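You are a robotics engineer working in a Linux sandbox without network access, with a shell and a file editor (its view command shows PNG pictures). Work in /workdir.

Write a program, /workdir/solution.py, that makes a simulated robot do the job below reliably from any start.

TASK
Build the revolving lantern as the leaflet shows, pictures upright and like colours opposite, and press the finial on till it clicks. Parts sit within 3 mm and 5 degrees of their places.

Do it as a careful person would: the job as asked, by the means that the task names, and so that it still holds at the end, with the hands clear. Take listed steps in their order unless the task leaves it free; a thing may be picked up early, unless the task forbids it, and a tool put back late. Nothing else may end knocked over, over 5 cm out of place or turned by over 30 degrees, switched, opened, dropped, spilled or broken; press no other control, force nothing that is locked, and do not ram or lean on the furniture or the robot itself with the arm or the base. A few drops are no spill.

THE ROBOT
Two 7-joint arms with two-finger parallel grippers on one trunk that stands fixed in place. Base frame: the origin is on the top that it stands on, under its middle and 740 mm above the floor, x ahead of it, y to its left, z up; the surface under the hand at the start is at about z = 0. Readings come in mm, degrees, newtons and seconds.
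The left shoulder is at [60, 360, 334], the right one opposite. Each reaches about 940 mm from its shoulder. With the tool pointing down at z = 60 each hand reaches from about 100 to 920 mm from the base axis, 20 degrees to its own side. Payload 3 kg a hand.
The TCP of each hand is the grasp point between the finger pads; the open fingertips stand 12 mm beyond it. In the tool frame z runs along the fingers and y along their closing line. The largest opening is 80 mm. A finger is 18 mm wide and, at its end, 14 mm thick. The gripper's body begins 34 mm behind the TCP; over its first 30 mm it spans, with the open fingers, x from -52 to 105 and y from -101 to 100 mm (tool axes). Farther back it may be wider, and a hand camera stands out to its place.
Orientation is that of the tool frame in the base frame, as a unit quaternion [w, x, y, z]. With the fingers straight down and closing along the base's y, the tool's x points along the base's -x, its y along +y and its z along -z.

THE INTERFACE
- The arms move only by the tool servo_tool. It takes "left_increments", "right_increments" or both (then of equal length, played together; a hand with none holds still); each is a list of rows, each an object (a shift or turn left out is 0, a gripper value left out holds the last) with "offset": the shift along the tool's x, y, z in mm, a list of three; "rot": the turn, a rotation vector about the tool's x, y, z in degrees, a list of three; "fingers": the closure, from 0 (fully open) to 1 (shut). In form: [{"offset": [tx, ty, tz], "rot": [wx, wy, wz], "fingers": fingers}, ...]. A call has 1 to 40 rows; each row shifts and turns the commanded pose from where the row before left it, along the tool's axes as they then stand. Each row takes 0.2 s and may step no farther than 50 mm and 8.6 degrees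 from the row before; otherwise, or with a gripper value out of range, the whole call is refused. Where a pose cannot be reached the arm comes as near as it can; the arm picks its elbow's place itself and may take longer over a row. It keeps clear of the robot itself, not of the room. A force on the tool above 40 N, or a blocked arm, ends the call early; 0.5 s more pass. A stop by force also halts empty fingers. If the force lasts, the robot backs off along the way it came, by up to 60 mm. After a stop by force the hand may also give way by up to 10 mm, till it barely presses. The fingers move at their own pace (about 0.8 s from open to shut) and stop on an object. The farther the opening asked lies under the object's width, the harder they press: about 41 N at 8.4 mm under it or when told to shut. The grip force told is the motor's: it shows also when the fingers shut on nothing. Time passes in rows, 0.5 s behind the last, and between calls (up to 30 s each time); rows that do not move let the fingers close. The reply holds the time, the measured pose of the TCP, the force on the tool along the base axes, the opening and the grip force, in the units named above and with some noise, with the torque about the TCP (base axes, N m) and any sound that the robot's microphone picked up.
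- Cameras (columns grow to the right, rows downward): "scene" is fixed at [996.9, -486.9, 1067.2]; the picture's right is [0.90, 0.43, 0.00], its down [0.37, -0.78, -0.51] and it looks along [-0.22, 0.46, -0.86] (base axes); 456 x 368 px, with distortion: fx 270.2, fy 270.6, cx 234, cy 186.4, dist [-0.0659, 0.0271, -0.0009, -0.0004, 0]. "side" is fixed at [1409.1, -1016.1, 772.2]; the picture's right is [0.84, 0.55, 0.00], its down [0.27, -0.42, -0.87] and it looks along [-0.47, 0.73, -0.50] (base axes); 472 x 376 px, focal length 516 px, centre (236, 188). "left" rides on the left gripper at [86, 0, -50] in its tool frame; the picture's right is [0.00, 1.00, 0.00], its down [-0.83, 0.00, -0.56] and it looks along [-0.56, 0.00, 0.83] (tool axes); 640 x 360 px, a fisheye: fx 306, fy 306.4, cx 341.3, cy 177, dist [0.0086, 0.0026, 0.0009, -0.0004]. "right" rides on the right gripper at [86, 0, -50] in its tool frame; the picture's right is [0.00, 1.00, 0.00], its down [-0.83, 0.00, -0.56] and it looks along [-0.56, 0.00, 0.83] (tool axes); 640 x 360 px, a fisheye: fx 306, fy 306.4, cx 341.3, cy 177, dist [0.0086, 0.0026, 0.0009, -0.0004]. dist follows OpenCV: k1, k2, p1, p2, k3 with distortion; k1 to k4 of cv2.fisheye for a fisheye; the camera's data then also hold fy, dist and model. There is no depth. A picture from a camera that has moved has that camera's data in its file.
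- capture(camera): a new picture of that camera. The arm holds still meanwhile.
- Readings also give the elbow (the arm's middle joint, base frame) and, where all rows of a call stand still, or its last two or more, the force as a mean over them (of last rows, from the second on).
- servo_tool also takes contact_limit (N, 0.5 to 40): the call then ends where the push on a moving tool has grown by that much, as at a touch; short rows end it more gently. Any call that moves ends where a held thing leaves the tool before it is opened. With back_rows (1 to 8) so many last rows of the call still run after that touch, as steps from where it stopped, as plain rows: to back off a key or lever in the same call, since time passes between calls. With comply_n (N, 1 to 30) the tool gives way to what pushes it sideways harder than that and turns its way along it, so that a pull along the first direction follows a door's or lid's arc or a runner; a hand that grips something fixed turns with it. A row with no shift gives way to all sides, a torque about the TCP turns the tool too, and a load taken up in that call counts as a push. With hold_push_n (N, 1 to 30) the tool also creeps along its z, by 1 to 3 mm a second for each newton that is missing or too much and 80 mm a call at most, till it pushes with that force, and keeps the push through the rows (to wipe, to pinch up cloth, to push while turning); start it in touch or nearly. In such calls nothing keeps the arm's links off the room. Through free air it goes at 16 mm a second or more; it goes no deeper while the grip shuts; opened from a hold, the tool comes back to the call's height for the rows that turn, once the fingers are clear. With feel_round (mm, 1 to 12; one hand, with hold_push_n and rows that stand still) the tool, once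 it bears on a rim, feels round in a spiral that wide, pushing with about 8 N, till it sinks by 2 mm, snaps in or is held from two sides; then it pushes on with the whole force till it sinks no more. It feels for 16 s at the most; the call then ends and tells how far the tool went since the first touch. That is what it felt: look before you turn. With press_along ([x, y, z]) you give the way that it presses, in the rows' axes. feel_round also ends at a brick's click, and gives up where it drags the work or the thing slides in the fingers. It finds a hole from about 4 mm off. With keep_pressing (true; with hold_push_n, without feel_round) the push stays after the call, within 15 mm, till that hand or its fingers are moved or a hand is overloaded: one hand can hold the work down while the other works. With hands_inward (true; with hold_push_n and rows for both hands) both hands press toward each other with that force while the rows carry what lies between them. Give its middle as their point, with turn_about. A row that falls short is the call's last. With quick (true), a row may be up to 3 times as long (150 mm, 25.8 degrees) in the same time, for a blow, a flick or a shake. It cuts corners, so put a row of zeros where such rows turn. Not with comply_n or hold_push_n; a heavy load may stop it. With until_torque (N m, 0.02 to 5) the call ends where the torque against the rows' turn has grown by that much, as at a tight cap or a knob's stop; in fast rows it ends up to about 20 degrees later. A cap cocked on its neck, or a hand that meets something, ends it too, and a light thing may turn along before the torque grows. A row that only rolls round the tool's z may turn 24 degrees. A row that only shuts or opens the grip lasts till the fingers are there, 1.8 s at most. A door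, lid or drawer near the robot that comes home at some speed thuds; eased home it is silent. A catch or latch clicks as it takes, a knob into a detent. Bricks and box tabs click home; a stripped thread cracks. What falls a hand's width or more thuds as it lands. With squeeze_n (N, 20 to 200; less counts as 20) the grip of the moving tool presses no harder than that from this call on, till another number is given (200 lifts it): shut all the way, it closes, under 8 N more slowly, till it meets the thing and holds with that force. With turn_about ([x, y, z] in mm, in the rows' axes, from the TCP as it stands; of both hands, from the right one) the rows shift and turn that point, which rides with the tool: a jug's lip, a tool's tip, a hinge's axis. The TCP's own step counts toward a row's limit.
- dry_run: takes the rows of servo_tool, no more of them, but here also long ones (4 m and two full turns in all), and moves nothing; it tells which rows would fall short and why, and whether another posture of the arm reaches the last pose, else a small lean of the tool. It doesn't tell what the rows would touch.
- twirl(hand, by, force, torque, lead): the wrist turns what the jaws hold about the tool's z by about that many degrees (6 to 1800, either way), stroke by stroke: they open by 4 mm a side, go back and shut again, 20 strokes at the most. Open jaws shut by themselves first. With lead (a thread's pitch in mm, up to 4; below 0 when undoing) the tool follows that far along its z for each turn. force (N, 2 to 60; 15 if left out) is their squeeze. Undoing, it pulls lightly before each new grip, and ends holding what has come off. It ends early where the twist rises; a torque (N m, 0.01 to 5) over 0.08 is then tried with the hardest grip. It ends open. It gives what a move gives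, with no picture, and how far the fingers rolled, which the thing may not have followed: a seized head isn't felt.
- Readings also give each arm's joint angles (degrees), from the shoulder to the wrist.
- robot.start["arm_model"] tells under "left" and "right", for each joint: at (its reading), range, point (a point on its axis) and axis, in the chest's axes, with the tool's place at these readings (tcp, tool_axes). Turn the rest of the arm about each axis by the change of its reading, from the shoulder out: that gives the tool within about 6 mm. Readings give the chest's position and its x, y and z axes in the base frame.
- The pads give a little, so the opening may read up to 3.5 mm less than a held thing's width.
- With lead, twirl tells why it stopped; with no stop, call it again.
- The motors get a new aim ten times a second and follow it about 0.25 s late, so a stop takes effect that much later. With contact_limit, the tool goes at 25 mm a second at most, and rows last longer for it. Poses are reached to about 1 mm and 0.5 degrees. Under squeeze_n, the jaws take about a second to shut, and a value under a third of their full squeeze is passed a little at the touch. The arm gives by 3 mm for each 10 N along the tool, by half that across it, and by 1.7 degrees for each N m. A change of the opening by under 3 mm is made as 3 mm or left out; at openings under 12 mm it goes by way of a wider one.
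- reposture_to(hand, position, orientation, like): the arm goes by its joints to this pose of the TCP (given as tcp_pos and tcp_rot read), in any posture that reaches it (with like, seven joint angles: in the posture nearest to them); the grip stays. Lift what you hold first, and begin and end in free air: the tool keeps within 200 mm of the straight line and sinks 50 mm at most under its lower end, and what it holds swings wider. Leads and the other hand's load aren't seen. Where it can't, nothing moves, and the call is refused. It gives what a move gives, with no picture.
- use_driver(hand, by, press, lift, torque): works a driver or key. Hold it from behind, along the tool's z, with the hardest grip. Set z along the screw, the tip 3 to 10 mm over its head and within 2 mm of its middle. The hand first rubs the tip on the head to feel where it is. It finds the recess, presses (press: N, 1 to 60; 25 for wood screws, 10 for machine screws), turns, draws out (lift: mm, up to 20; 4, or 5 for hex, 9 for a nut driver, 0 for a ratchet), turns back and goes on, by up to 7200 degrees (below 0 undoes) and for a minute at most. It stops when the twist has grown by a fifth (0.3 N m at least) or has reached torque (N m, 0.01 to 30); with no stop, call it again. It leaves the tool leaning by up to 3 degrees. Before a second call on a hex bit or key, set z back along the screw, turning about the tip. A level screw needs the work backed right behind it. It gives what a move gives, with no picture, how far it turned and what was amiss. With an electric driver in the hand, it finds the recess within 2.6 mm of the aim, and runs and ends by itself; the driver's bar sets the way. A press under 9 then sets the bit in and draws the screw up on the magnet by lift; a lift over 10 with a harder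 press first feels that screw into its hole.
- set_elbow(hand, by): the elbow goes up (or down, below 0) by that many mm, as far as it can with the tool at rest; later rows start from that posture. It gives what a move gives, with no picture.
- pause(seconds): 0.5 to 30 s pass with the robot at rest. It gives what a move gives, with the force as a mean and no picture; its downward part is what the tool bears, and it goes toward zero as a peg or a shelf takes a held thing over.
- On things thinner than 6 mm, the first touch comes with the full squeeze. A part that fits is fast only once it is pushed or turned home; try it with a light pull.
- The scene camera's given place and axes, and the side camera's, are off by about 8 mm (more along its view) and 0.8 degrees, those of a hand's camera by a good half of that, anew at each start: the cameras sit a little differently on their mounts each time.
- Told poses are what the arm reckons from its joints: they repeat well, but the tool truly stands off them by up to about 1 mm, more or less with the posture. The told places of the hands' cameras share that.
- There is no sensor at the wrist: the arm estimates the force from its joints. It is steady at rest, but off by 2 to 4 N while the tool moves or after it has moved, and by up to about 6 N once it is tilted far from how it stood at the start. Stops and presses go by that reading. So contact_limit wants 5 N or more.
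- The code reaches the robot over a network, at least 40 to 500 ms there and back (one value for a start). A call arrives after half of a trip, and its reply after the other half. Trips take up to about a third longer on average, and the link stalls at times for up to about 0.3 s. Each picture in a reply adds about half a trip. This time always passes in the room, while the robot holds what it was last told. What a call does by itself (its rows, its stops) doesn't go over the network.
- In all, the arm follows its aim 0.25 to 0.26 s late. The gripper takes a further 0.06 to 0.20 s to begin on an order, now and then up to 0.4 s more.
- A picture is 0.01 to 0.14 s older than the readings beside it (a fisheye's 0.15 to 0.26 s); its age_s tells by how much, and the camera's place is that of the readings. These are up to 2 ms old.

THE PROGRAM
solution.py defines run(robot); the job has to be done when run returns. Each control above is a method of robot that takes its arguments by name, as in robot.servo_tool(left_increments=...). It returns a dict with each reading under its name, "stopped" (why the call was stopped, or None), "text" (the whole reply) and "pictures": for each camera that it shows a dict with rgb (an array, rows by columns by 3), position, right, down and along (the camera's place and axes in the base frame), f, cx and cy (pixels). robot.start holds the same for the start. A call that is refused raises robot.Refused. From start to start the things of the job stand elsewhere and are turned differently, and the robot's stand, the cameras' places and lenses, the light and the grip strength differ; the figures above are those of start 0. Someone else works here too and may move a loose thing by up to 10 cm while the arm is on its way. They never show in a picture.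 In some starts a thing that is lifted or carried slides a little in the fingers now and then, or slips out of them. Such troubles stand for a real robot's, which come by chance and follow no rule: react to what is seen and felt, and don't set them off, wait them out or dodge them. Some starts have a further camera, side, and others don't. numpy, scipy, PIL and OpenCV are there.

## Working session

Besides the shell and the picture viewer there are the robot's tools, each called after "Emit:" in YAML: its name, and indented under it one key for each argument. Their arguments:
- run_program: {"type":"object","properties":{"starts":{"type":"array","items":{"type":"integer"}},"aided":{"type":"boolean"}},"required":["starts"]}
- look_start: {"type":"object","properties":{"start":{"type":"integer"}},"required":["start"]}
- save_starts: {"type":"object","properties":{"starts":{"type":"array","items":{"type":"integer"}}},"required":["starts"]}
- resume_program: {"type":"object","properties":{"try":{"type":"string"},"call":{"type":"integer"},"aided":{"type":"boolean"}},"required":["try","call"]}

Start 0 reads:
time_s: 0.0
left_tcp_pos: [341.3, 671.5, 243.4]
left_tcp_rot: [0.0, 0.0, 1.0, 0.0]
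left_ft_force: [0.0, 0.0, 0.0]
left_moment: [0.0, 0.0, 0.0]
left_finger_gap: 80.0
left_gripper_force: 0.2
left_joint angles: [-49.1, -14.6, 1.2, 149.1, 0.4, 45.5, -48.3]
left_elbow: [60.9, 359.1, 661.1]
right_tcp_pos: [484.1, -211.9, 314.9]
right_tcp_rot: [0.0, 0.0, 1.0, 0.0]
right_ft_force: [0.0, 0.0, 0.0]
right_moment: [0.0, 0.0, 0.0]
right_finger_gap: 80.0
right_gripper_force: 0.1
right_joint angles: [10.1, -15.9, 8.8, 138.5, 2.9, 57.2, 17.1]
right_elbow: [49.9, -349.0, 660.0]
chest position: [-0.0, 0.1, 334.2]
chest axes: [[1.0, 0.0, 0.0], [0.0, 1.0, 0.0], [0.0, 0.0, 1.0]]
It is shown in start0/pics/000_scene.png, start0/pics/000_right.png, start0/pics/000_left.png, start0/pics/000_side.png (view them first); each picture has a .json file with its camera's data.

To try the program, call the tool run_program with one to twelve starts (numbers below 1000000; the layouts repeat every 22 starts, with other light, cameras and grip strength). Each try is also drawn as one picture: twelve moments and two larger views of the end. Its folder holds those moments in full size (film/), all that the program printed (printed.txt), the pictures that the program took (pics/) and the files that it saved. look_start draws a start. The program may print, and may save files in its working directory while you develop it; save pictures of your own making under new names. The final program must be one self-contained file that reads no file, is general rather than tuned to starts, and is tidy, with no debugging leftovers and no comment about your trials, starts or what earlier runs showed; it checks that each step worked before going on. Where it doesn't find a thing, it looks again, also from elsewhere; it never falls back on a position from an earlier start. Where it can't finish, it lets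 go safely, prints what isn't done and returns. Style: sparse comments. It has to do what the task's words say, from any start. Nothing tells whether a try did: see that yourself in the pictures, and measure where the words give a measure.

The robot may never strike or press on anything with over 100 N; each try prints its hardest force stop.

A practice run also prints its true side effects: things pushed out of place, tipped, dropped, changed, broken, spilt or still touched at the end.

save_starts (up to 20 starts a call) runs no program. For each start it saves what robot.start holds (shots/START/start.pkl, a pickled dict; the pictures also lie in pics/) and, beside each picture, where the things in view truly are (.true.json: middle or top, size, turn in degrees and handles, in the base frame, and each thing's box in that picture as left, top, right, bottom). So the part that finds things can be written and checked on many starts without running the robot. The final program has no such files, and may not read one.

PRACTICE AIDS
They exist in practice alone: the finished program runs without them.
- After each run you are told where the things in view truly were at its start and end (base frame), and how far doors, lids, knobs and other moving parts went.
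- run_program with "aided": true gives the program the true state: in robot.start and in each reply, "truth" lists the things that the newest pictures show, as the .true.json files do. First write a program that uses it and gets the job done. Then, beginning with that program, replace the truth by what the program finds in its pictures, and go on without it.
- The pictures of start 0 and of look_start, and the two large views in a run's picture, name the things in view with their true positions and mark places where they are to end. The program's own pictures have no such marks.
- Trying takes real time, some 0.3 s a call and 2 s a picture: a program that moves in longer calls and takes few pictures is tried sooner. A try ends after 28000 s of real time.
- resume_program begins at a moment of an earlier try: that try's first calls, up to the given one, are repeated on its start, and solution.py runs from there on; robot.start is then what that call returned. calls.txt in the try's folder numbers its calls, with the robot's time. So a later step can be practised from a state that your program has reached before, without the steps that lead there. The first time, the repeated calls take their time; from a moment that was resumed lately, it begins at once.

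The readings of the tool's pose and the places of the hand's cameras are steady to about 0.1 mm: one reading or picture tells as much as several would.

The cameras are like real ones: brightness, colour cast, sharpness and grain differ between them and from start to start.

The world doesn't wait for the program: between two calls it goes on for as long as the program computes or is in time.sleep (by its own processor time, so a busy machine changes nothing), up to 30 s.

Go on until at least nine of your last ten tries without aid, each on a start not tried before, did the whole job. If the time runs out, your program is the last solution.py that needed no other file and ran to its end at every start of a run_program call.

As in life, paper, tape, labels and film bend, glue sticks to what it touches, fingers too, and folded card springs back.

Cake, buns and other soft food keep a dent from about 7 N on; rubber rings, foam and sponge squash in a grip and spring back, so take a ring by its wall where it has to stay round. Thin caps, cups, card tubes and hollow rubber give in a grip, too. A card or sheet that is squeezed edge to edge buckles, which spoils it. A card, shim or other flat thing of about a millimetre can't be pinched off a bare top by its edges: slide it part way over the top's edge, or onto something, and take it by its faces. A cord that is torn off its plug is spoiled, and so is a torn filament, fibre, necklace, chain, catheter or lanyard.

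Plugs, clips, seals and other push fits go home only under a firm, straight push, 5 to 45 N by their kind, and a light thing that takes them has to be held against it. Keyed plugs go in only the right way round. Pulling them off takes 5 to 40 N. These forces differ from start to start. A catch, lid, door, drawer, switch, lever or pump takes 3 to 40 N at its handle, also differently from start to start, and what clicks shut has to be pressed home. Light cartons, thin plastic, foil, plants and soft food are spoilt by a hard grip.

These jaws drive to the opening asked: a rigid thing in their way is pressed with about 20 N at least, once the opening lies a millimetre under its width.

```bash
cd /workdir; ls -laR . | head -60; cat start0/pics/*.json; python3 -c "import cv2, scipy, numpy; print(cv2.__version__, scipy.__version__, numpy.__version__)"; nproc; free -g
```

```text
.:
total 16
drwxr-xr-x  4 agent agent 4096 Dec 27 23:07 .
drwxr-xr-x 22 root  root  4096 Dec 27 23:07 ..
drwxr-xr-x  2 agent agent 4096 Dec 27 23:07 pics
drwxr-xr-x  3 agent agent 4096 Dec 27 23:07 start0

./pics:
total 8
drwxr-xr-x 2 agent agent 4096 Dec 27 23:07 .
drwxr-xr-x 4 agent agent 4096 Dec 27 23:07 ..

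./start0:
total 12
drwxr-xr-x 3 agent agent 4096 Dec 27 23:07 .
drwxr-xr-x 4 agent agent 4096 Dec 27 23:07 ..
drwxr-xr-x 2 agent agent 4096 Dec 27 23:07 pics

./start0/pics:
total 1180
drwxr-xr-x 2 agent agent   4096 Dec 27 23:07 .
drwxr-xr-x 3 agent agent   4096 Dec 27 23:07 ..
-rw-r--r-- 1 agent agent    269 Jan  1  1970 000_left.json
-rw-r--r-- 1 agent agent 311495 Jan  1  1970 000_left.png
-rw-r--r-- 1 agent agent    270 Jan  1  1970 000_right.json
-rw-r--r-- 1 agent agent 323043 Jan  1  1970 000_right.png
-rw-r--r-- 1 agent agent    276 Jan  1  1970 000_scene.json
-rw-r--r-- 1 agent agent 252365 Jan  1  1970 000_scene.png
-rw-r--r-- 1 agent agent    196 Jan  1  1970 000_side.json
-rw-r--r-- 1 agent agent 290402 Jan  1  1970 000_side.png
{"position": [255.2, 671.5, 294.1], "right": [0.0013, 1.0, 0.0007], "down": [0.8267, -0.0015, 0.5627], "along": [0.5627, -0.0001, -0.8267], "f": 306.0, "cx": 341.3, "cy": 177.0, "fy": 306.4, "dist": [0.0086, 0.0026, 0.0009, -0.0004], "model": "fisheye", "age_s": 0.218}{"position": [397.6, -212.5, 364.7], "right": [0.0012, 1.0, 0.0005], "down": [0.8266, -0.0013, 0.5628], "along": [0.5628, -0.0003, -0.8266], "f": 306.0, "cx": 341.3, "cy": 177.0, "fy": 306.4, "dist": [0.0086, 0.0026, 0.0009, -0.0004], "model": "fisheye", "age_s": 0.156}{"position": [996.9, -486.9, 1067.2], "right": [0.9027, 0.4303, 0.0], "down": [0.3697, -0.7757, -0.5116], "along": [-0.2201, 0.4618, -0.8593], "f": 270.2, "cx": 234.0, "cy": 186.4, "fy": 270.6, "dist": [-0.0659, 0.0271, -0.0009, -0.0004, 0], "model": "radial", "age_s": 0.087}{"position": [1409.1, -1016.1, 772.2], "right": [0.8368, 0.5475, 0.0], "down": [0.2729, -0.4171, -0.8669], "along": [-0.4746, 0.7255, -0.4984], "f": 516.5, "cx": 236.0, "cy": 188.0, "age_s": 0.11}4.12.0 1.16.1 2.3.5
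2
               total        used        free      shared  buff/cache   available
Mem:               3           0           3           0           0           3
Swap:              0           0           0
```

View /workdir/start0/pics/000_scene.png

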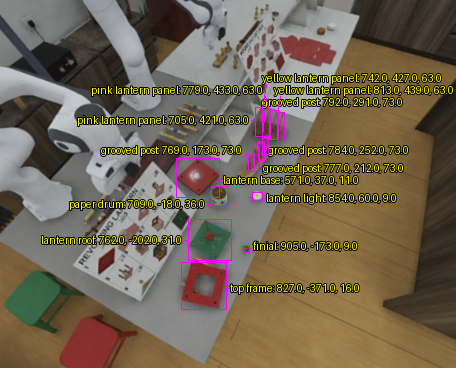

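View /workdir/start0/pics/000_right.png

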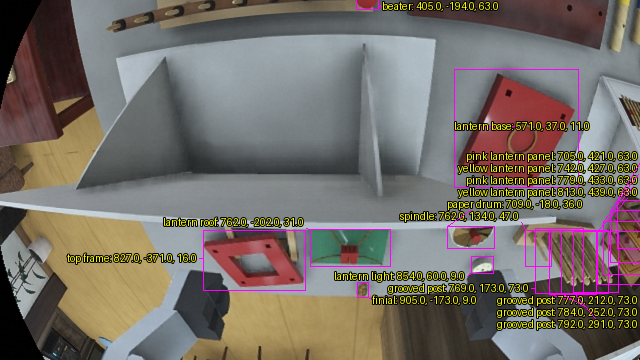

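View /workdir/start0/pics/000_left.png

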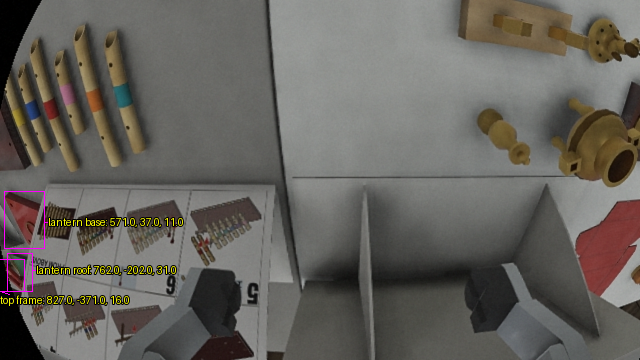

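View /workdir/start0/pics/000_side.png

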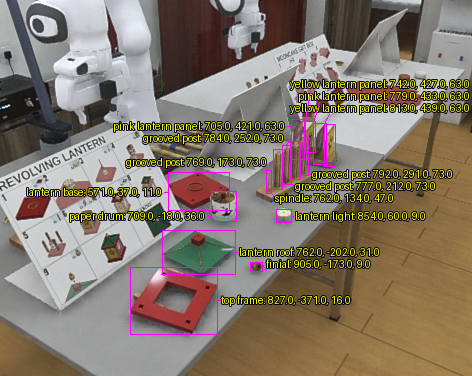

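Emit:
save_starts:
  starts: [0,1,2,3,4,5,6,7,8,9,10,11,12,13,14,15,16,17,18,19]

```text
shots/0: start.pkl, pics/000_scene.true.json, pics/000_right.true.json, pics/000_left.true.json, pics/000_side.true.json
shots/1: start.pkl, pics/000_scene.true.json, pics/000_right.true.json, pics/000_left.true.json, pics/000_side.true.json
shots/2: start.pkl, pics/000_scene.true.json, pics/000_right.true.json, pics/000_left.true.json, pics/000_side.true.json
shots/3: start.pkl, pics/000_scene.true.json, pics/000_right.true.json, pics/000_left.true.json, pics/000_side.true.json
shots/4: start.pkl, pics/000_scene.true.json, pics/000_right.true.json, pics/000_left.true.json, pics/000_side.true.json
shots/5: start.pkl, pics/000_scene.true.json, pics/000_right.true.json, pics/000_left.true.json, pics/000_side.true.json
shots/6: start.pkl, pics/000_scene.true.json, pics/000_right.true.json, pics/000_left.true.json, pics/000_side.true.json
shots/7: start.pkl, pics/000_scene.true.json, pics/000_right.true.json, pics/000_left.true.json, pics/000_side.true.json
shots/8: start.pkl, pics/000_scene.true.json, pics/000_right.true.json, pics/000_left.true.json, pics/000_side.true.json
shots/9: start.pkl, pics/000_scene.true.json, pics/000_right.true.json, pics/000_left.true.json, pics/000_side.true.json
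shots/10: start.pkl, pics/000_scene.true.json, pics/000_right.true.json, pics/000_left.true.json, pics/000_side.true.json
shots/11: start.pkl, pics/000_scene.true.json, pics/000_right.true.json, pics/000_left.true.json, pics/000_side.true.json
shots/12: start.pkl, pics/000_scene.true.json, pics/000_right.true.json, pics/000_left.true.json, pics/000_side.true.json
shots/13: start.pkl, pics/000_scene.true.json, pics/000_right.true.json, pics/000_left.true.json, pics/000_side.true.json
shots/14: start.pkl, pics/000_scene.true.json, pics/000_right.true.json, pics/000_left.true.json, pics/000_side.true.json
shots/15: start.pkl, pics/000_scene.true.json, pics/000_right.true.json, pics/000_left.true.json, pics/000_side.true.json
shots/16: start.pkl, pics/000_scene.true.json, pics/000_right.true.json, pics/000_left.true.json, pics/000_side.true.json
shots/17: start.pkl, pics/000_scene.true.json, pics/000_right.true.json, pics/000_left.true.json, pics/000_side.true.json
shots/18: start.pkl, pics/000_scene.true.json, pics/000_right.true.json, pics/000_left.true.json, pics/000_side.true.json
shots/19: start.pkl, pics/000_scene.true.json, pics/000_right.true.json, pics/000_left.true.json, pics/000_side.true.json
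```

Emit:
look_start:
  start: 1

```text
time_s: 0.0
left_tcp_pos: [343.2, 669.7, 347.1]
left_tcp_rot: [0.0, 0.0, 1.0, 0.0]
left_ft_force: [0.0, 0.0, 0.0]
left_moment: [0.0, 0.0, 0.0]
left_finger_gap: 80.0
left_gripper_force: 0.1
left_joint angles: [-43.6, -23.0, -3.7, 140.3, -1.6, 62.7, -46.2]
left_elbow: [22.2, 330.9, 656.9]
right_tcp_pos: [456.2, -165.0, 264.1]
right_tcp_rot: [0.0, 0.0, 1.0, 0.001]
right_ft_force: [0.0, 0.0, 0.0]
right_moment: [0.0, 0.0, 0.0]
right_finger_gap: 80.0
right_gripper_force: 0.1
right_joint angles: [18.8, -13.1, 7.3, 143.9, 2.3, 49.0, 24.5]
right_elbow: [63.9, -347.0, 660.1]
chest position: [-0.0, 0.0, 333.9]
chest axes: [[1.0, -0.0002, 0.0], [0.0002, 1.0, 0.0], [0.0, 0.0, 1.0]]
pictures: runs/002_start1/pics/000_scene.png, runs/002_start1/pics/000_right.png, runs/002_start1/pics/000_left.png, runs/002_start1/pics/000_side.png
```

```bash
cd /workdir; ls -R shots/0 runs; for c in scene right left side; do echo $c; python3 -c "
import json;d=json.load(open('shots/0/pics/000_$c.true.json'))
if isinstance(d,dict):
  for k,v in d.items():
    if isinstance(v,list):
      print(k)
      for e in v: print('  ',e)
    else: print(k,v)
else:
  for e in d: print(e)
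"; done; python3 -c "
import pickle;d=pickle.load(open('shots/0/start.pkl','rb'))
for k,v in d.items():
  if k!='pictures': print(k,v)
for k,v in d['pictures'].items(): print(k,{a:(b if a!='rgb' else b.shape) for a,b in v.items()})
"
```

```text
runs:
002_start1

runs/002_start1:
pics

runs/002_start1/pics:
000_left.json
000_left.png
000_right.json
000_right.png
000_scene.json
000_scene.png
000_side.json
000_side.png

shots/0:
pics
start.pkl

shots/0/pics:
000_left.json
000_left.png
000_left.true.json
000_right.json
000_right.png
000_right.true.json
000_scene.json
000_scene.png
000_scene.true.json
000_side.json
000_side.png
000_side.true.json
scene
time_s 0.0
things
   {'name': 'lantern base', 'centre': [571.0, 37.0, 11.0], 'size': [140.0, 140.0, 22.0], 'yaw': 76.0, 'tilt': 0, 'foot_top_z': [0.0, 22.0], 'box': [176, 158, 219, 197]}
   {'name': 'lantern light', 'centre': [854.0, 60.0, 9.0], 'size': [40.0, 40.0, 18.0], 'yaw': 71.0, 'tilt': 0, 'foot_top_z': [0.0, 18.0], 'box': [252, 192, 262, 201]}
   {'name': 'spindle', 'centre': [762.0, 134.0, 47.0], 'size': [14.0, 14.0, 81.0], 'yaw': 79.0, 'tilt': 0, 'foot_top_z': [6.0, 87.0]}
   {'name': 'paper drum', 'centre': [709.0, -18.0, 36.0], 'size': [68.0, 68.0, 72.0], 'yaw': -92.0, 'tilt': 0, 'foot_top_z': [0.0, 72.0], 'box': [211, 186, 227, 205]}
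   {'name': 'grooved post', 'centre': [769.0, 173.0, 73.0], 'size': [16.0, 16.0, 132.0], 'yaw': 79.0, 'tilt': 0, 'foot_top_z': [7.0, 139.0], 'box': [248, 153, 254, 171]}
   {'name': 'grooved post', 'centre': [777.0, 212.0, 73.0], 'size': [16.0, 16.0, 132.0], 'yaw': 79.0, 'tilt': 0, 'foot_top_z': [7.0, 139.0], 'box': [253, 147, 259, 165]}
   {'name': 'grooved post', 'centre': [784.0, 252.0, 73.0], 'size': [16.0, 16.0, 132.0], 'yaw': 79.0, 'tilt': 0, 'foot_top_z': [7.0, 139.0], 'box': [258, 141, 264, 160]}
   {'name': 'grooved post', 'centre': [792.0, 291.0, 73.0], 'size': [16.0, 16.0, 132.0], 'yaw': 79.0, 'tilt': 0, 'foot_top_z': [7.0, 139.0], 'box': [262, 136, 268, 154]}
   {'name': 'yellow lantern panel', 'centre': [813.0, 439.0, 63.0], 'size': [96.0, 4.0, 109.0], 'yaw': 100.0, 'tilt': 2, 'foot_top_z': [8.0, 117.0], 'box': [277, 112, 284, 141]}
   {'name': 'pink lantern panel', 'centre': [779.0, 433.0, 63.0], 'size': [96.0, 4.0, 109.0], 'yaw': 100.0, 'tilt': 2, 'foot_top_z': [8.0, 117.0], 'box': [269, 110, 278, 139]}
   {'name': 'yellow lantern panel', 'centre': [742.0, 427.0, 63.0], 'size': [96.0, 4.0, 109.0], 'yaw': 100.0, 'tilt': 2, 'foot_top_z': [8.0, 117.0], 'box': [262, 109, 270, 138]}
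   {'name': 'pink lantern panel', 'centre': [705.0, 421.0, 63.0], 'size': [96.0, 4.0, 109.0], 'yaw': 100.0, 'tilt': 2, 'foot_top_z': [8.0, 117.0], 'box': [255, 107, 262, 136]}
   {'name': 'top frame', 'centre': [827.0, -371.0, 16.0], 'size': [140.0, 140.0, 12.0], 'yaw': -76.0, 'tilt': 6, 'foot_top_z': [0.0, 32.0], 'box': [181, 262, 226, 309]}
   {'name': 'lantern roof', 'centre': [762.0, -202.0, 31.0], 'size': [126.0, 126.0, 62.0], 'yaw': 88.0, 'tilt': 0, 'foot_top_z': [0.0, 62.0], 'box': [188, 219, 231, 260]}
   {'name': 'finial', 'centre': [905.0, -173.0, 9.0], 'size': [21.0, 21.0, 30.0], 'yaw': 166.0, 'tilt': 109, 'foot_top_z': [-6.0, 24.0], 'box': [243, 245, 249, 252]}
   {'name': 'beater', 'centre': [405.0, -194.0, 63.0], 'size': [16.0, 16.0, 118.0], 'yaw': -90.0, 'tilt': 2, 'foot_top_z': [4.0, 122.0]}
right
time_s 0.0
things
   {'name': 'lantern base', 'centre': [571.0, 37.0, 11.0], 'size': [140.0, 140.0, 22.0], 'yaw': 76.0, 'tilt': 0, 'foot_top_z': [0.0, 22.0], 'box': [454, 69, 578, 187]}
   {'name': 'lantern light', 'centre': [854.0, 60.0, 9.0], 'size': [40.0, 40.0, 18.0], 'yaw': 71.0, 'tilt': 0, 'foot_top_z': [0.0, 18.0], 'box': [471, 256, 493, 273]}
   {'name': 'spindle', 'centre': [762.0, 134.0, 47.0], 'size': [14.0, 14.0, 81.0], 'yaw': 79.0, 'tilt': 0, 'foot_top_z': [6.0, 87.0], 'box': [525, 230, 551, 266]}
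   {'name': 'paper drum', 'centre': [709.0, -18.0, 36.0], 'size': [68.0, 68.0, 72.0], 'yaw': -92.0, 'tilt': 0, 'foot_top_z': [0.0, 72.0], 'box': [447, 226, 494, 248]}
   {'name': 'grooved post', 'centre': [769.0, 173.0, 73.0], 'size': [16.0, 16.0, 132.0], 'yaw': 79.0, 'tilt': 0, 'foot_top_z': [7.0, 139.0], 'box': [535, 228, 583, 293]}
   {'name': 'grooved post', 'centre': [777.0, 212.0, 73.0], 'size': [16.0, 16.0, 132.0], 'yaw': 79.0, 'tilt': 0, 'foot_top_z': [7.0, 139.0], 'box': [549, 230, 596, 294]}
   {'name': 'grooved post', 'centre': [784.0, 252.0, 73.0], 'size': [16.0, 16.0, 132.0], 'yaw': 79.0, 'tilt': 0, 'foot_top_z': [7.0, 139.0], 'box': [561, 230, 608, 293]}
   {'name': 'grooved post', 'centre': [792.0, 291.0, 73.0], 'size': [16.0, 16.0, 132.0], 'yaw': 79.0, 'tilt': 0, 'foot_top_z': [7.0, 139.0], 'box': [573, 231, 618, 292]}
   {'name': 'yellow lantern panel', 'centre': [813.0, 439.0, 63.0], 'size': [96.0, 4.0, 109.0], 'yaw': 100.0, 'tilt': 2, 'foot_top_z': [8.0, 117.0], 'box': [597, 231, 657, 284]}
   {'name': 'pink lantern panel', 'centre': [779.0, 433.0, 63.0], 'size': [96.0, 4.0, 109.0], 'yaw': 100.0, 'tilt': 2, 'foot_top_z': [8.0, 117.0], 'box': [603, 221, 663, 274]}
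   {'name': 'yellow lantern panel', 'centre': [742.0, 427.0, 63.0], 'size': [96.0, 4.0, 109.0], 'yaw': 100.0, 'tilt': 2, 'foot_top_z': [8.0, 117.0], 'box': [610, 210, 667, 262]}
   {'name': 'pink lantern panel', 'centre': [705.0, 421.0, 63.0], 'size': [96.0, 4.0, 109.0], 'yaw': 100.0, 'tilt': 2, 'foot_top_z': [8.0, 117.0], 'box': [617, 200, 665, 248]}
   {'name': 'top frame', 'centre': [827.0, -371.0, 16.0], 'size': [140.0, 140.0, 12.0], 'yaw': -76.0, 'tilt': 6, 'foot_top_z': [0.0, 32.0], 'box': [203, 230, 305, 290]}
   {'name': 'lantern roof', 'centre': [762.0, -202.0, 31.0], 'size': [126.0, 126.0, 62.0], 'yaw': 88.0, 'tilt': 0, 'foot_top_z': [0.0, 62.0], 'box': [310, 229, 390, 266]}
   {'name': 'finial', 'centre': [905.0, -173.0, 9.0], 'size': [21.0, 21.0, 30.0], 'yaw': 166.0, 'tilt': 109, 'foot_top_z': [-6.0, 24.0], 'box': [357, 282, 368, 297]}
   {'name': 'beater', 'centre': [405.0, -194.0, 63.0], 'size': [16.0, 16.0, 118.0], 'yaw': -90.0, 'tilt': 2, 'foot_top_z': [4.0, 122.0], 'box': [356, -12, 378, 9]}
left
time_s 0.0
things
   {'name': 'lantern base', 'centre': [571.0, 37.0, 11.0], 'size': [140.0, 140.0, 22.0], 'yaw': 76.0, 'tilt': 0, 'foot_top_z': [0.0, 22.0], 'box': [4, 191, 44, 248]}
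   {'name': 'lantern light', 'centre': [854.0, 60.0, 9.0], 'size': [40.0, 40.0, 18.0], 'yaw': 71.0, 'tilt': 0, 'foot_top_z': [0.0, 18.0]}
   {'name': 'spindle', 'centre': [762.0, 134.0, 47.0], 'size': [14.0, 14.0, 81.0], 'yaw': 79.0, 'tilt': 0, 'foot_top_z': [6.0, 87.0]}
   {'name': 'paper drum', 'centre': [709.0, -18.0, 36.0], 'size': [68.0, 68.0, 72.0], 'yaw': -92.0, 'tilt': 0, 'foot_top_z': [0.0, 72.0]}
   {'name': 'grooved post', 'centre': [769.0, 173.0, 73.0], 'size': [16.0, 16.0, 132.0], 'yaw': 79.0, 'tilt': 0, 'foot_top_z': [7.0, 139.0]}
   {'name': 'grooved post', 'centre': [777.0, 212.0, 73.0], 'size': [16.0, 16.0, 132.0], 'yaw': 79.0, 'tilt': 0, 'foot_top_z': [7.0, 139.0]}
   {'name': 'grooved post', 'centre': [784.0, 252.0, 73.0], 'size': [16.0, 16.0, 132.0], 'yaw': 79.0, 'tilt': 0, 'foot_top_z': [7.0, 139.0]}
   {'name': 'grooved post', 'centre': [792.0, 291.0, 73.0], 'size': [16.0, 16.0, 132.0], 'yaw': 79.0, 'tilt': 0, 'foot_top_z': [7.0, 139.0]}
   {'name': 'yellow lantern panel', 'centre': [813.0, 439.0, 63.0], 'size': [96.0, 4.0, 109.0], 'yaw': 100.0, 'tilt': 2, 'foot_top_z': [8.0, 117.0]}
   {'name': 'pink lantern panel', 'centre': [779.0, 433.0, 63.0], 'size': [96.0, 4.0, 109.0], 'yaw': 100.0, 'tilt': 2, 'foot_top_z': [8.0, 117.0]}
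   {'name': 'yellow lantern panel', 'centre': [742.0, 427.0, 63.0], 'size': [96.0, 4.0, 109.0], 'yaw': 100.0, 'tilt': 2, 'foot_top_z': [8.0, 117.0]}
   {'name': 'pink lantern panel', 'centre': [705.0, 421.0, 63.0], 'size': [96.0, 4.0, 109.0], 'yaw': 100.0, 'tilt': 2, 'foot_top_z': [8.0, 117.0]}
   {'name': 'top frame', 'centre': [827.0, -371.0, 16.0], 'size': [140.0, 140.0, 12.0], 'yaw': -76.0, 'tilt': 6, 'foot_top_z': [0.0, 32.0], 'box': [-5, 259, 24, 291]}
   {'name': 'lantern roof', 'centre': [762.0, -202.0, 31.0], 'size': [126.0, 126.0, 62.0], 'yaw': 88.0, 'tilt': 0, 'foot_top_z': [0.0, 62.0], 'box': [7, 253, 32, 291]}
   {'name': 'finial', 'centre': [905.0, -173.0, 9.0], 'size': [21.0, 21.0, 30.0], 'yaw': 166.0, 'tilt': 109, 'foot_top_z': [-6.0, 24.0]}
   {'name': 'beater', 'centre': [405.0, -194.0, 63.0], 'size': [16.0, 16.0, 118.0], 'yaw': -90.0, 'tilt': 2, 'foot_top_z': [4.0, 122.0]}
side
time_s 0.0
things
   {'name': 'lantern base', 'centre': [571.0, 37.0, 11.0], 'size': [140.0, 140.0, 22.0], 'yaw': 76.0, 'tilt': 0, 'foot_top_z': [0.0, 22.0], 'box': [168, 172, 229, 210]}
   {'name': 'lantern light', 'centre': [854.0, 60.0, 9.0], 'size': [40.0, 40.0, 18.0], 'yaw': 71.0, 'tilt': 0, 'foot_top_z': [0.0, 18.0], 'box': [276, 209, 291, 222]}
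   {'name': 'spindle', 'centre': [762.0, 134.0, 47.0], 'size': [14.0, 14.0, 81.0], 'yaw': 79.0, 'tilt': 0, 'foot_top_z': [6.0, 87.0], 'box': [266, 170, 271, 193]}
   {'name': 'paper drum', 'centre': [709.0, -18.0, 36.0], 'size': [68.0, 68.0, 72.0], 'yaw': -92.0, 'tilt': 0, 'foot_top_z': [0.0, 72.0], 'box': [211, 191, 236, 221]}
   {'name': 'grooved post', 'centre': [769.0, 173.0, 73.0], 'size': [16.0, 16.0, 132.0], 'yaw': 79.0, 'tilt': 0, 'foot_top_z': [7.0, 139.0], 'box': [273, 149, 282, 189]}
   {'name': 'grooved post', 'centre': [777.0, 212.0, 73.0], 'size': [16.0, 16.0, 132.0], 'yaw': 79.0, 'tilt': 0, 'foot_top_z': [7.0, 139.0], 'box': [282, 145, 291, 184]}
   {'name': 'grooved post', 'centre': [784.0, 252.0, 73.0], 'size': [16.0, 16.0, 132.0], 'yaw': 79.0, 'tilt': 0, 'foot_top_z': [7.0, 139.0], 'box': [290, 141, 300, 179]}
   {'name': 'grooved post', 'centre': [792.0, 291.0, 73.0], 'size': [16.0, 16.0, 132.0], 'yaw': 79.0, 'tilt': 0, 'foot_top_z': [7.0, 139.0], 'box': [299, 137, 308, 175]}
   {'name': 'yellow lantern panel', 'centre': [813.0, 439.0, 63.0], 'size': [96.0, 4.0, 109.0], 'yaw': 100.0, 'tilt': 2, 'foot_top_z': [8.0, 117.0], 'box': [324, 124, 335, 166]}
   {'name': 'pink lantern panel', 'centre': [779.0, 433.0, 63.0], 'size': [96.0, 4.0, 109.0], 'yaw': 100.0, 'tilt': 2, 'foot_top_z': [8.0, 117.0], 'box': [313, 123, 326, 164]}
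   {'name': 'yellow lantern panel', 'centre': [742.0, 427.0, 63.0], 'size': [96.0, 4.0, 109.0], 'yaw': 100.0, 'tilt': 2, 'foot_top_z': [8.0, 117.0], 'box': [305, 121, 315, 152]}
   {'name': 'pink lantern panel', 'centre': [705.0, 421.0, 63.0], 'size': [96.0, 4.0, 109.0], 'yaw': 100.0, 'tilt': 2, 'foot_top_z': [8.0, 117.0], 'box': [291, 119, 304, 159]}
   {'name': 'top frame', 'centre': [827.0, -371.0, 16.0], 'size': [140.0, 140.0, 12.0], 'yaw': -76.0, 'tilt': 6, 'foot_top_z': [0.0, 32.0], 'box': [130, 267, 217, 334]}
   {'name': 'lantern roof', 'centre': [762.0, -202.0, 31.0], 'size': [126.0, 126.0, 62.0], 'yaw': 88.0, 'tilt': 0, 'foot_top_z': [0.0, 62.0], 'box': [162, 230, 235, 274]}
   {'name': 'finial', 'centre': [905.0, -173.0, 9.0], 'size': [21.0, 21.0, 30.0], 'yaw': 166.0, 'tilt': 109, 'foot_top_z': [-6.0, 24.0], 'box': [250, 262, 262, 271]}
   {'name': 'beater', 'centre': [405.0, -194.0, 63.0], 'size': [16.0, 16.0, 118.0], 'yaw': -90.0, 'tilt': 2, 'foot_top_z': [4.0, 122.0]}
stopped None
text time_s: 0.0
left_tcp_pos: [341.3, 671.5, 243.4]
left_tcp_rot: [0.0, 0.0, 1.0, 0.0]
left_ft_force: [0.0, 0.0, 0.0]
left_moment: [0.0, 0.0, 0.0]
left_finger_gap: 80.0
left_gripper_force: 0.2
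left_joint angles: [-49.1, -14.6, 1.2, 149.1, 0.4, 45.5, -48.3]
left_elbow: [60.9, 359.1, 661.1]
right_tcp_pos: [484.1, -211.9, 314.9]
right_tcp_rot: [0.0, 0.0, 1.0, 0.0]
right_ft_force: [0.0, 0.0, 0.0]
right_moment: [0.0, 0.0, 0.0]
right_finger_gap: 80.0
right_gripper_force: 0.1
right_joint angles: [10.1, -15.9, 8.8, 138.5, 2.9, 57.2, 17.1]
right_elbow: [49.9, -349.0, 660.0]
chest position: [-0.0, 0.1, 334.2]
chest axes: [[1.0, 0.0, 0.0], [0.0, 1.0, 0.0], [0.0, 0.0, 1.0]]
time_s 0.0
left_tcp_pos [341.3, 671.5, 243.4]
left_tcp_rot [0.0, 0.0, 1.0, 0.0]
left_ft_force [0.0, 0.0, 0.0]
left_moment [0.0, 0.0, 0.0]
left_finger_gap 80.0
left_gripper_force 0.2
left_joint angles [-49.1, -14.6, 1.2, 149.1, 0.4, 45.5, -48.3]
left_elbow [60.9, 359.1, 661.1]
right_tcp_pos [484.1, -211.9, 314.9]
right_tcp_rot [0.0, 0.0, 1.0, 0.0]
right_ft_force [0.0, 0.0, 0.0]
right_moment [0.0, 0.0, 0.0]
right_finger_gap 80.0
right_gripper_force 0.1
right_joint angles [10.1, -15.9, 8.8, 138.5, 2.9, 57.2, 17.1]
right_elbow [49.9, -349.0, 660.0]
chest position [-0.0, 0.1, 334.2]
chest axes [[1.0, 0.0, 0.0], [0.0, 1.0, 0.0], [0.0, 0.0, 1.0]]
arm_model {'left': {'at': [-49.07, -14.65, 1.19, 149.12, 0.41, 45.5, -48.25], 'range': [[-164.0, 164.0], [-99.0, 99.0], [-164.0, 164.0], [6.0, 174.0], [-164.0, 164.0], [-33.0, 179.0], [-209.0, 119.0]], 'point': [[60.0, 360.0, 0.0], [60.0, 360.0, 0.0], [7.6, 299.6, 305.8], [61.2, 358.8, 326.6], [282.8, 605.8, 116.4], [282.8, 605.8, 116.4], [341.4, 671.5, 9.5]], 'axis': [[0.0, 0.0, -1.0], [-0.7555, 0.6551, 0.0], [0.1657, 0.1911, -0.9675], [-0.7422, 0.6701, 0.0052], [-0.4754, -0.5321, 0.7006], [-0.7456, 0.6664, 0.0002], [-0.0002, -0.0004, 1.0]], 'slides': [False, False, False, False, False, False, False], 'tcp': [341.4, 671.5, -90.5], 'tool_axes': [[-1.0, 0.0008, -0.0002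], [0.0008, 1.0, 0.0004], [0.0002, 0.0004, -1.0]]}, 'right': {'at': [10.13, -15.92, 8.77, 138.54, 2.86, 57.21, 17.06], 'range': [[-164.0, 164.0], [-99.0, 99.0], [-164.0, 164.0], [6.0, 174.0], [-164.0, 164.0], [-33.0, 179.0], [-209.0, 119.0]], 'point': [[60.0, -360.0, 0.0], [60.0, -360.0, 0.0], [-25.3, -375.2, 303.9], [49.7, -349.1, 326.3], [399.9, -237.6, 187.7], [399.9, -237.6, 187.7], [484.1, -211.8, 80.8]], 'axis': [[0.0, 0.0, 1.0], [-0.1758, 0.9844, 0.0], [-0.27, -0.0482, 0.9617], [-0.3181, 0.9471, -0.0418], [0.8041, 0.2461, -0.5412], [-0.2926, 0.9562, 0.0001], [0.0004, 0.0002, -1.0]], 'slides': [False, False, False, False, False, False, False], 'tcp': [484.1, -211.8, -19.2], 'tool_axes': [[-1.0, 0.0007, -0.0004], [0.0007, 1.0, 0.0002], [0.0004, 0.0002, -1.0]]}}
scene {'position': array([ 996.9, -486.9, 1067.2]), 'right': array([0.9027, 0.4303, 0.    ]), 'down': array([ 0.3697, -0.7757, -0.5116]), 'along': array([-0.2201,  0.4618, -0.8593]), 'f': 270.2, 'cx': 234.0, 'cy': 186.4, 'fy': 270.6, 'dist': array([-0.0659,  0.0271, -0.0009, -0.0004,  0.    ]), 'model': 'radial', 'age_s': 0.087, 'rgb': (368, 456, 3)}
right {'position': array([ 397.6, -212.5,  364.7]), 'right': array([1.2e-03, 1.0e+00, 5.0e-04]), 'down': array([ 0.8266, -0.0013,  0.5628]), 'along': array([ 5.628e-01, -3.000e-04, -8.266e-01]), 'f': 306.0, 'cx': 341.3, 'cy': 177.0, 'fy': 306.4, 'dist': array([ 0.0086,  0.0026,  0.0009, -0.0004]), 'model': 'fisheye', 'age_s': 0.156, 'rgb': (360, 640, 3)}
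left {'position': array([255.2, 671.5, 294.1]), 'right': array([1.3e-03, 1.0e+00, 7.0e-04]), 'down': array([ 0.8267, -0.0015,  0.5627]), 'along': array([ 5.627e-01, -1.000e-04, -8.267e-01]), 'f': 306.0, 'cx': 341.3, 'cy': 177.0, 'fy': 306.4, 'dist': array([ 0.0086,  0.0026,  0.0009, -0.0004]), 'model': 'fisheye', 'age_s': 0.218, 'rgb': (360, 640, 3)}
side {'position': array([ 1409.1, -1016.1,   772.2]), 'right': array([0.8368, 0.5475, 0.    ]), 'down': array([ 0.2729, -0.4171, -0.8669]), 'along': array([-0.4746,  0.7255, -0.4984]), 'f': 516.5, 'cx': 236.0, 'cy': 188.0, 'age_s': 0.11, 'rgb': (376, 472, 3)}
```

Emit:
save_starts:
  starts: [20,21,22,23]

```text
shots/20: start.pkl, pics/000_scene.true.json, pics/000_right.true.json, pics/000_left.true.json, pics/000_side.true.json
shots/21: start.pkl, pics/000_scene.true.json, pics/000_right.true.json, pics/000_left.true.json, pics/000_side.true.json
shots/22: start.pkl, pics/000_scene.true.json, pics/000_right.true.json, pics/000_left.true.json, pics/000_side.true.json
shots/23: start.pkl, pics/000_scene.true.json, pics/000_right.true.json, pics/000_left.true.json, pics/000_side.true.json
```

```bash
cd /workdir; mkdir -p dev view; cat > dev/montage.py <<'E'
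import pickle,cv2,numpy as np,sys
def load(s): return pickle.load(open(f'/workdir/shots/{s}/start.pkl','rb'))
for cam in ['scene','side']:
  for k in range(2):
    ims=[]
    for s in range(12*k,12*k+12):
        d=load(s)
        if cam in d['pictures']:
            im=d['pictures'][cam]['rgb'][:,:,::-1].copy()
        else: im=np.zeros((368,456,3),np.uint8)
        print(s,cam,im.shape, d['pictures'].get(cam,{}).get('position'), d['pictures'].get(cam,{}).get('f'))
        im=cv2.resize(im,(480,380))
        cv2.putText(im,str(s),(5,20),0,0.7,(0,255,255),2)
        ims.append(im)
    cv2.imwrite(f'/workdir/view/m_{cam}{k}.png',np.vstack([np.hstack(ims[i*4:i*4+4]) for i in range(3)]))
d=load(0)
cv2.imwrite('/workdir/view/side0.png',cv2.resize(d['pictures']['side']['rgb'][:,:,::-1],None,fx=3.5,fy=3.5,interpolation=cv2.INTER_CUBIC))
E
python3 dev/montage.py
```

```text
0 scene (368, 456, 3) [ 996.9 -486.9 1067.2] 270.2
1 scene (368, 456, 3) [1171.  -637.   990.9] 280.6
2 scene (368, 456, 3) [1365.9  949.3  764.5] 326.2
3 scene (368, 456, 3) [1151.1 -759.9  885.1] 351.6
4 scene (368, 456, 3) [1117.5 -634.4 1053.4] 298.6
5 scene (368, 456, 3) [1079.3 -689.6 1034.5] 274.1
6 scene (368, 456, 3) [1319.4 -992.7 1006.4] 432.7
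7 scene (368, 456, 3) [1147.7 -781.2  802.9] 351.8
8 scene (368, 456, 3) [1371.7  567.7  685. ] 446.5
9 scene (368, 456, 3) [1334.1 -345.5 1127.4] 347.7
10 scene (368, 456, 3) [1173.2 -962.7 1165.5] 395.4
11 scene (368, 456, 3) [1059.8 -780.1  796.7] 296.6
12 scene (368, 456, 3) [1155.9 -611.   953.5] 323.1
13 scene (368, 456, 3) [1213.4 -721.8  850.3] 337.7
14 scene (368, 456, 3) [1365.7 -328.9 1161. ] 353.4
15 scene (368, 456, 3) [1682.8 -735.1 1199.4] 454.2
16 scene (368, 456, 3) [1213.6 -549.2 1025. ] 302.1
17 scene (368, 456, 3) [1375.1  877.8  752.5] 336.8
18 scene (368, 456, 3) [1345.4 -504.2  947.4] 357.8
19 scene (368, 456, 3) [1042.2 -669.8  892.4] 312.5
20 scene (368, 456, 3) [1325.1 -728.7  788.2] 361.7
21 scene (368, 456, 3) [1229.9 -484.6 1105.5] 287.1
22 scene (368, 456, 3) [1293.4 -575.1  827.8] 315.3
23 scene (368, 456, 3) [1291.  -647.   879.8] 320.8
0 side (376, 472, 3) [ 1409.1 -1016.1   772.2] 516.5
1 side (376, 472, 3) [ 1790.5 -1600.6  1558. ] 516.5
2 side (376, 472, 3) [1197.2 -550.6 1084. ] 334.0
3 side (376, 472, 3) [1506.1 1003.7 1095.1] 514.8
4 side (376, 472, 3) [1378.2  714.3 1054.3] 516.5
5 side (376, 472, 3) [1586.1  997.4 1009.1] 469.9
6 side (376, 472, 3) [1297.3  873.8  815.3] 370.8
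7 side (376, 472, 3) [1481.3  650.  1027.1] 516.5
8 side (376, 472, 3) [1374.5 -563.5  687.4] 349.2
9 side (376, 472, 3) [1517.9  889.9  787.5] 361.4
10 side (376, 472, 3) [1312.5  709.3  936.8] 354.5
11 side (376, 472, 3) [1186.7  588.4  825.6] 435.3
12 side (376, 472, 3) [ 1459.3 -1067.8  1465.1] 516.5
13 side (376, 472, 3) [ 1530.5 -1175.6  1356.3] 516.5
14 side (376, 472, 3) [1284.6  658.3 1161.5] 516.5
15 side (376, 472, 3) [1451.5  741.   971.5] 344.6
16 side (376, 472, 3) [1524.1 -956.8 1572.6] 516.5
17 side (376, 472, 3) [1232.2 -819.9  751.6] 393.7
18 side (376, 472, 3) [1707.8 -964.9 1415.8] 516.5
19 side (376, 472, 3) [1522.4  972.4 1111.3] 474.6
20 side (376, 472, 3) [ 1703.  -1245.5  1178.8] 516.5
21 side (376, 472, 3) [ 2103.4 -1489.6  1456.3] 516.5
22 side (376, 472, 3) [ 1700.6 -1031.3  1261.9] 516.5
23 side (376, 472, 3) [1544.  -962.1 1551.3] 516.5
```

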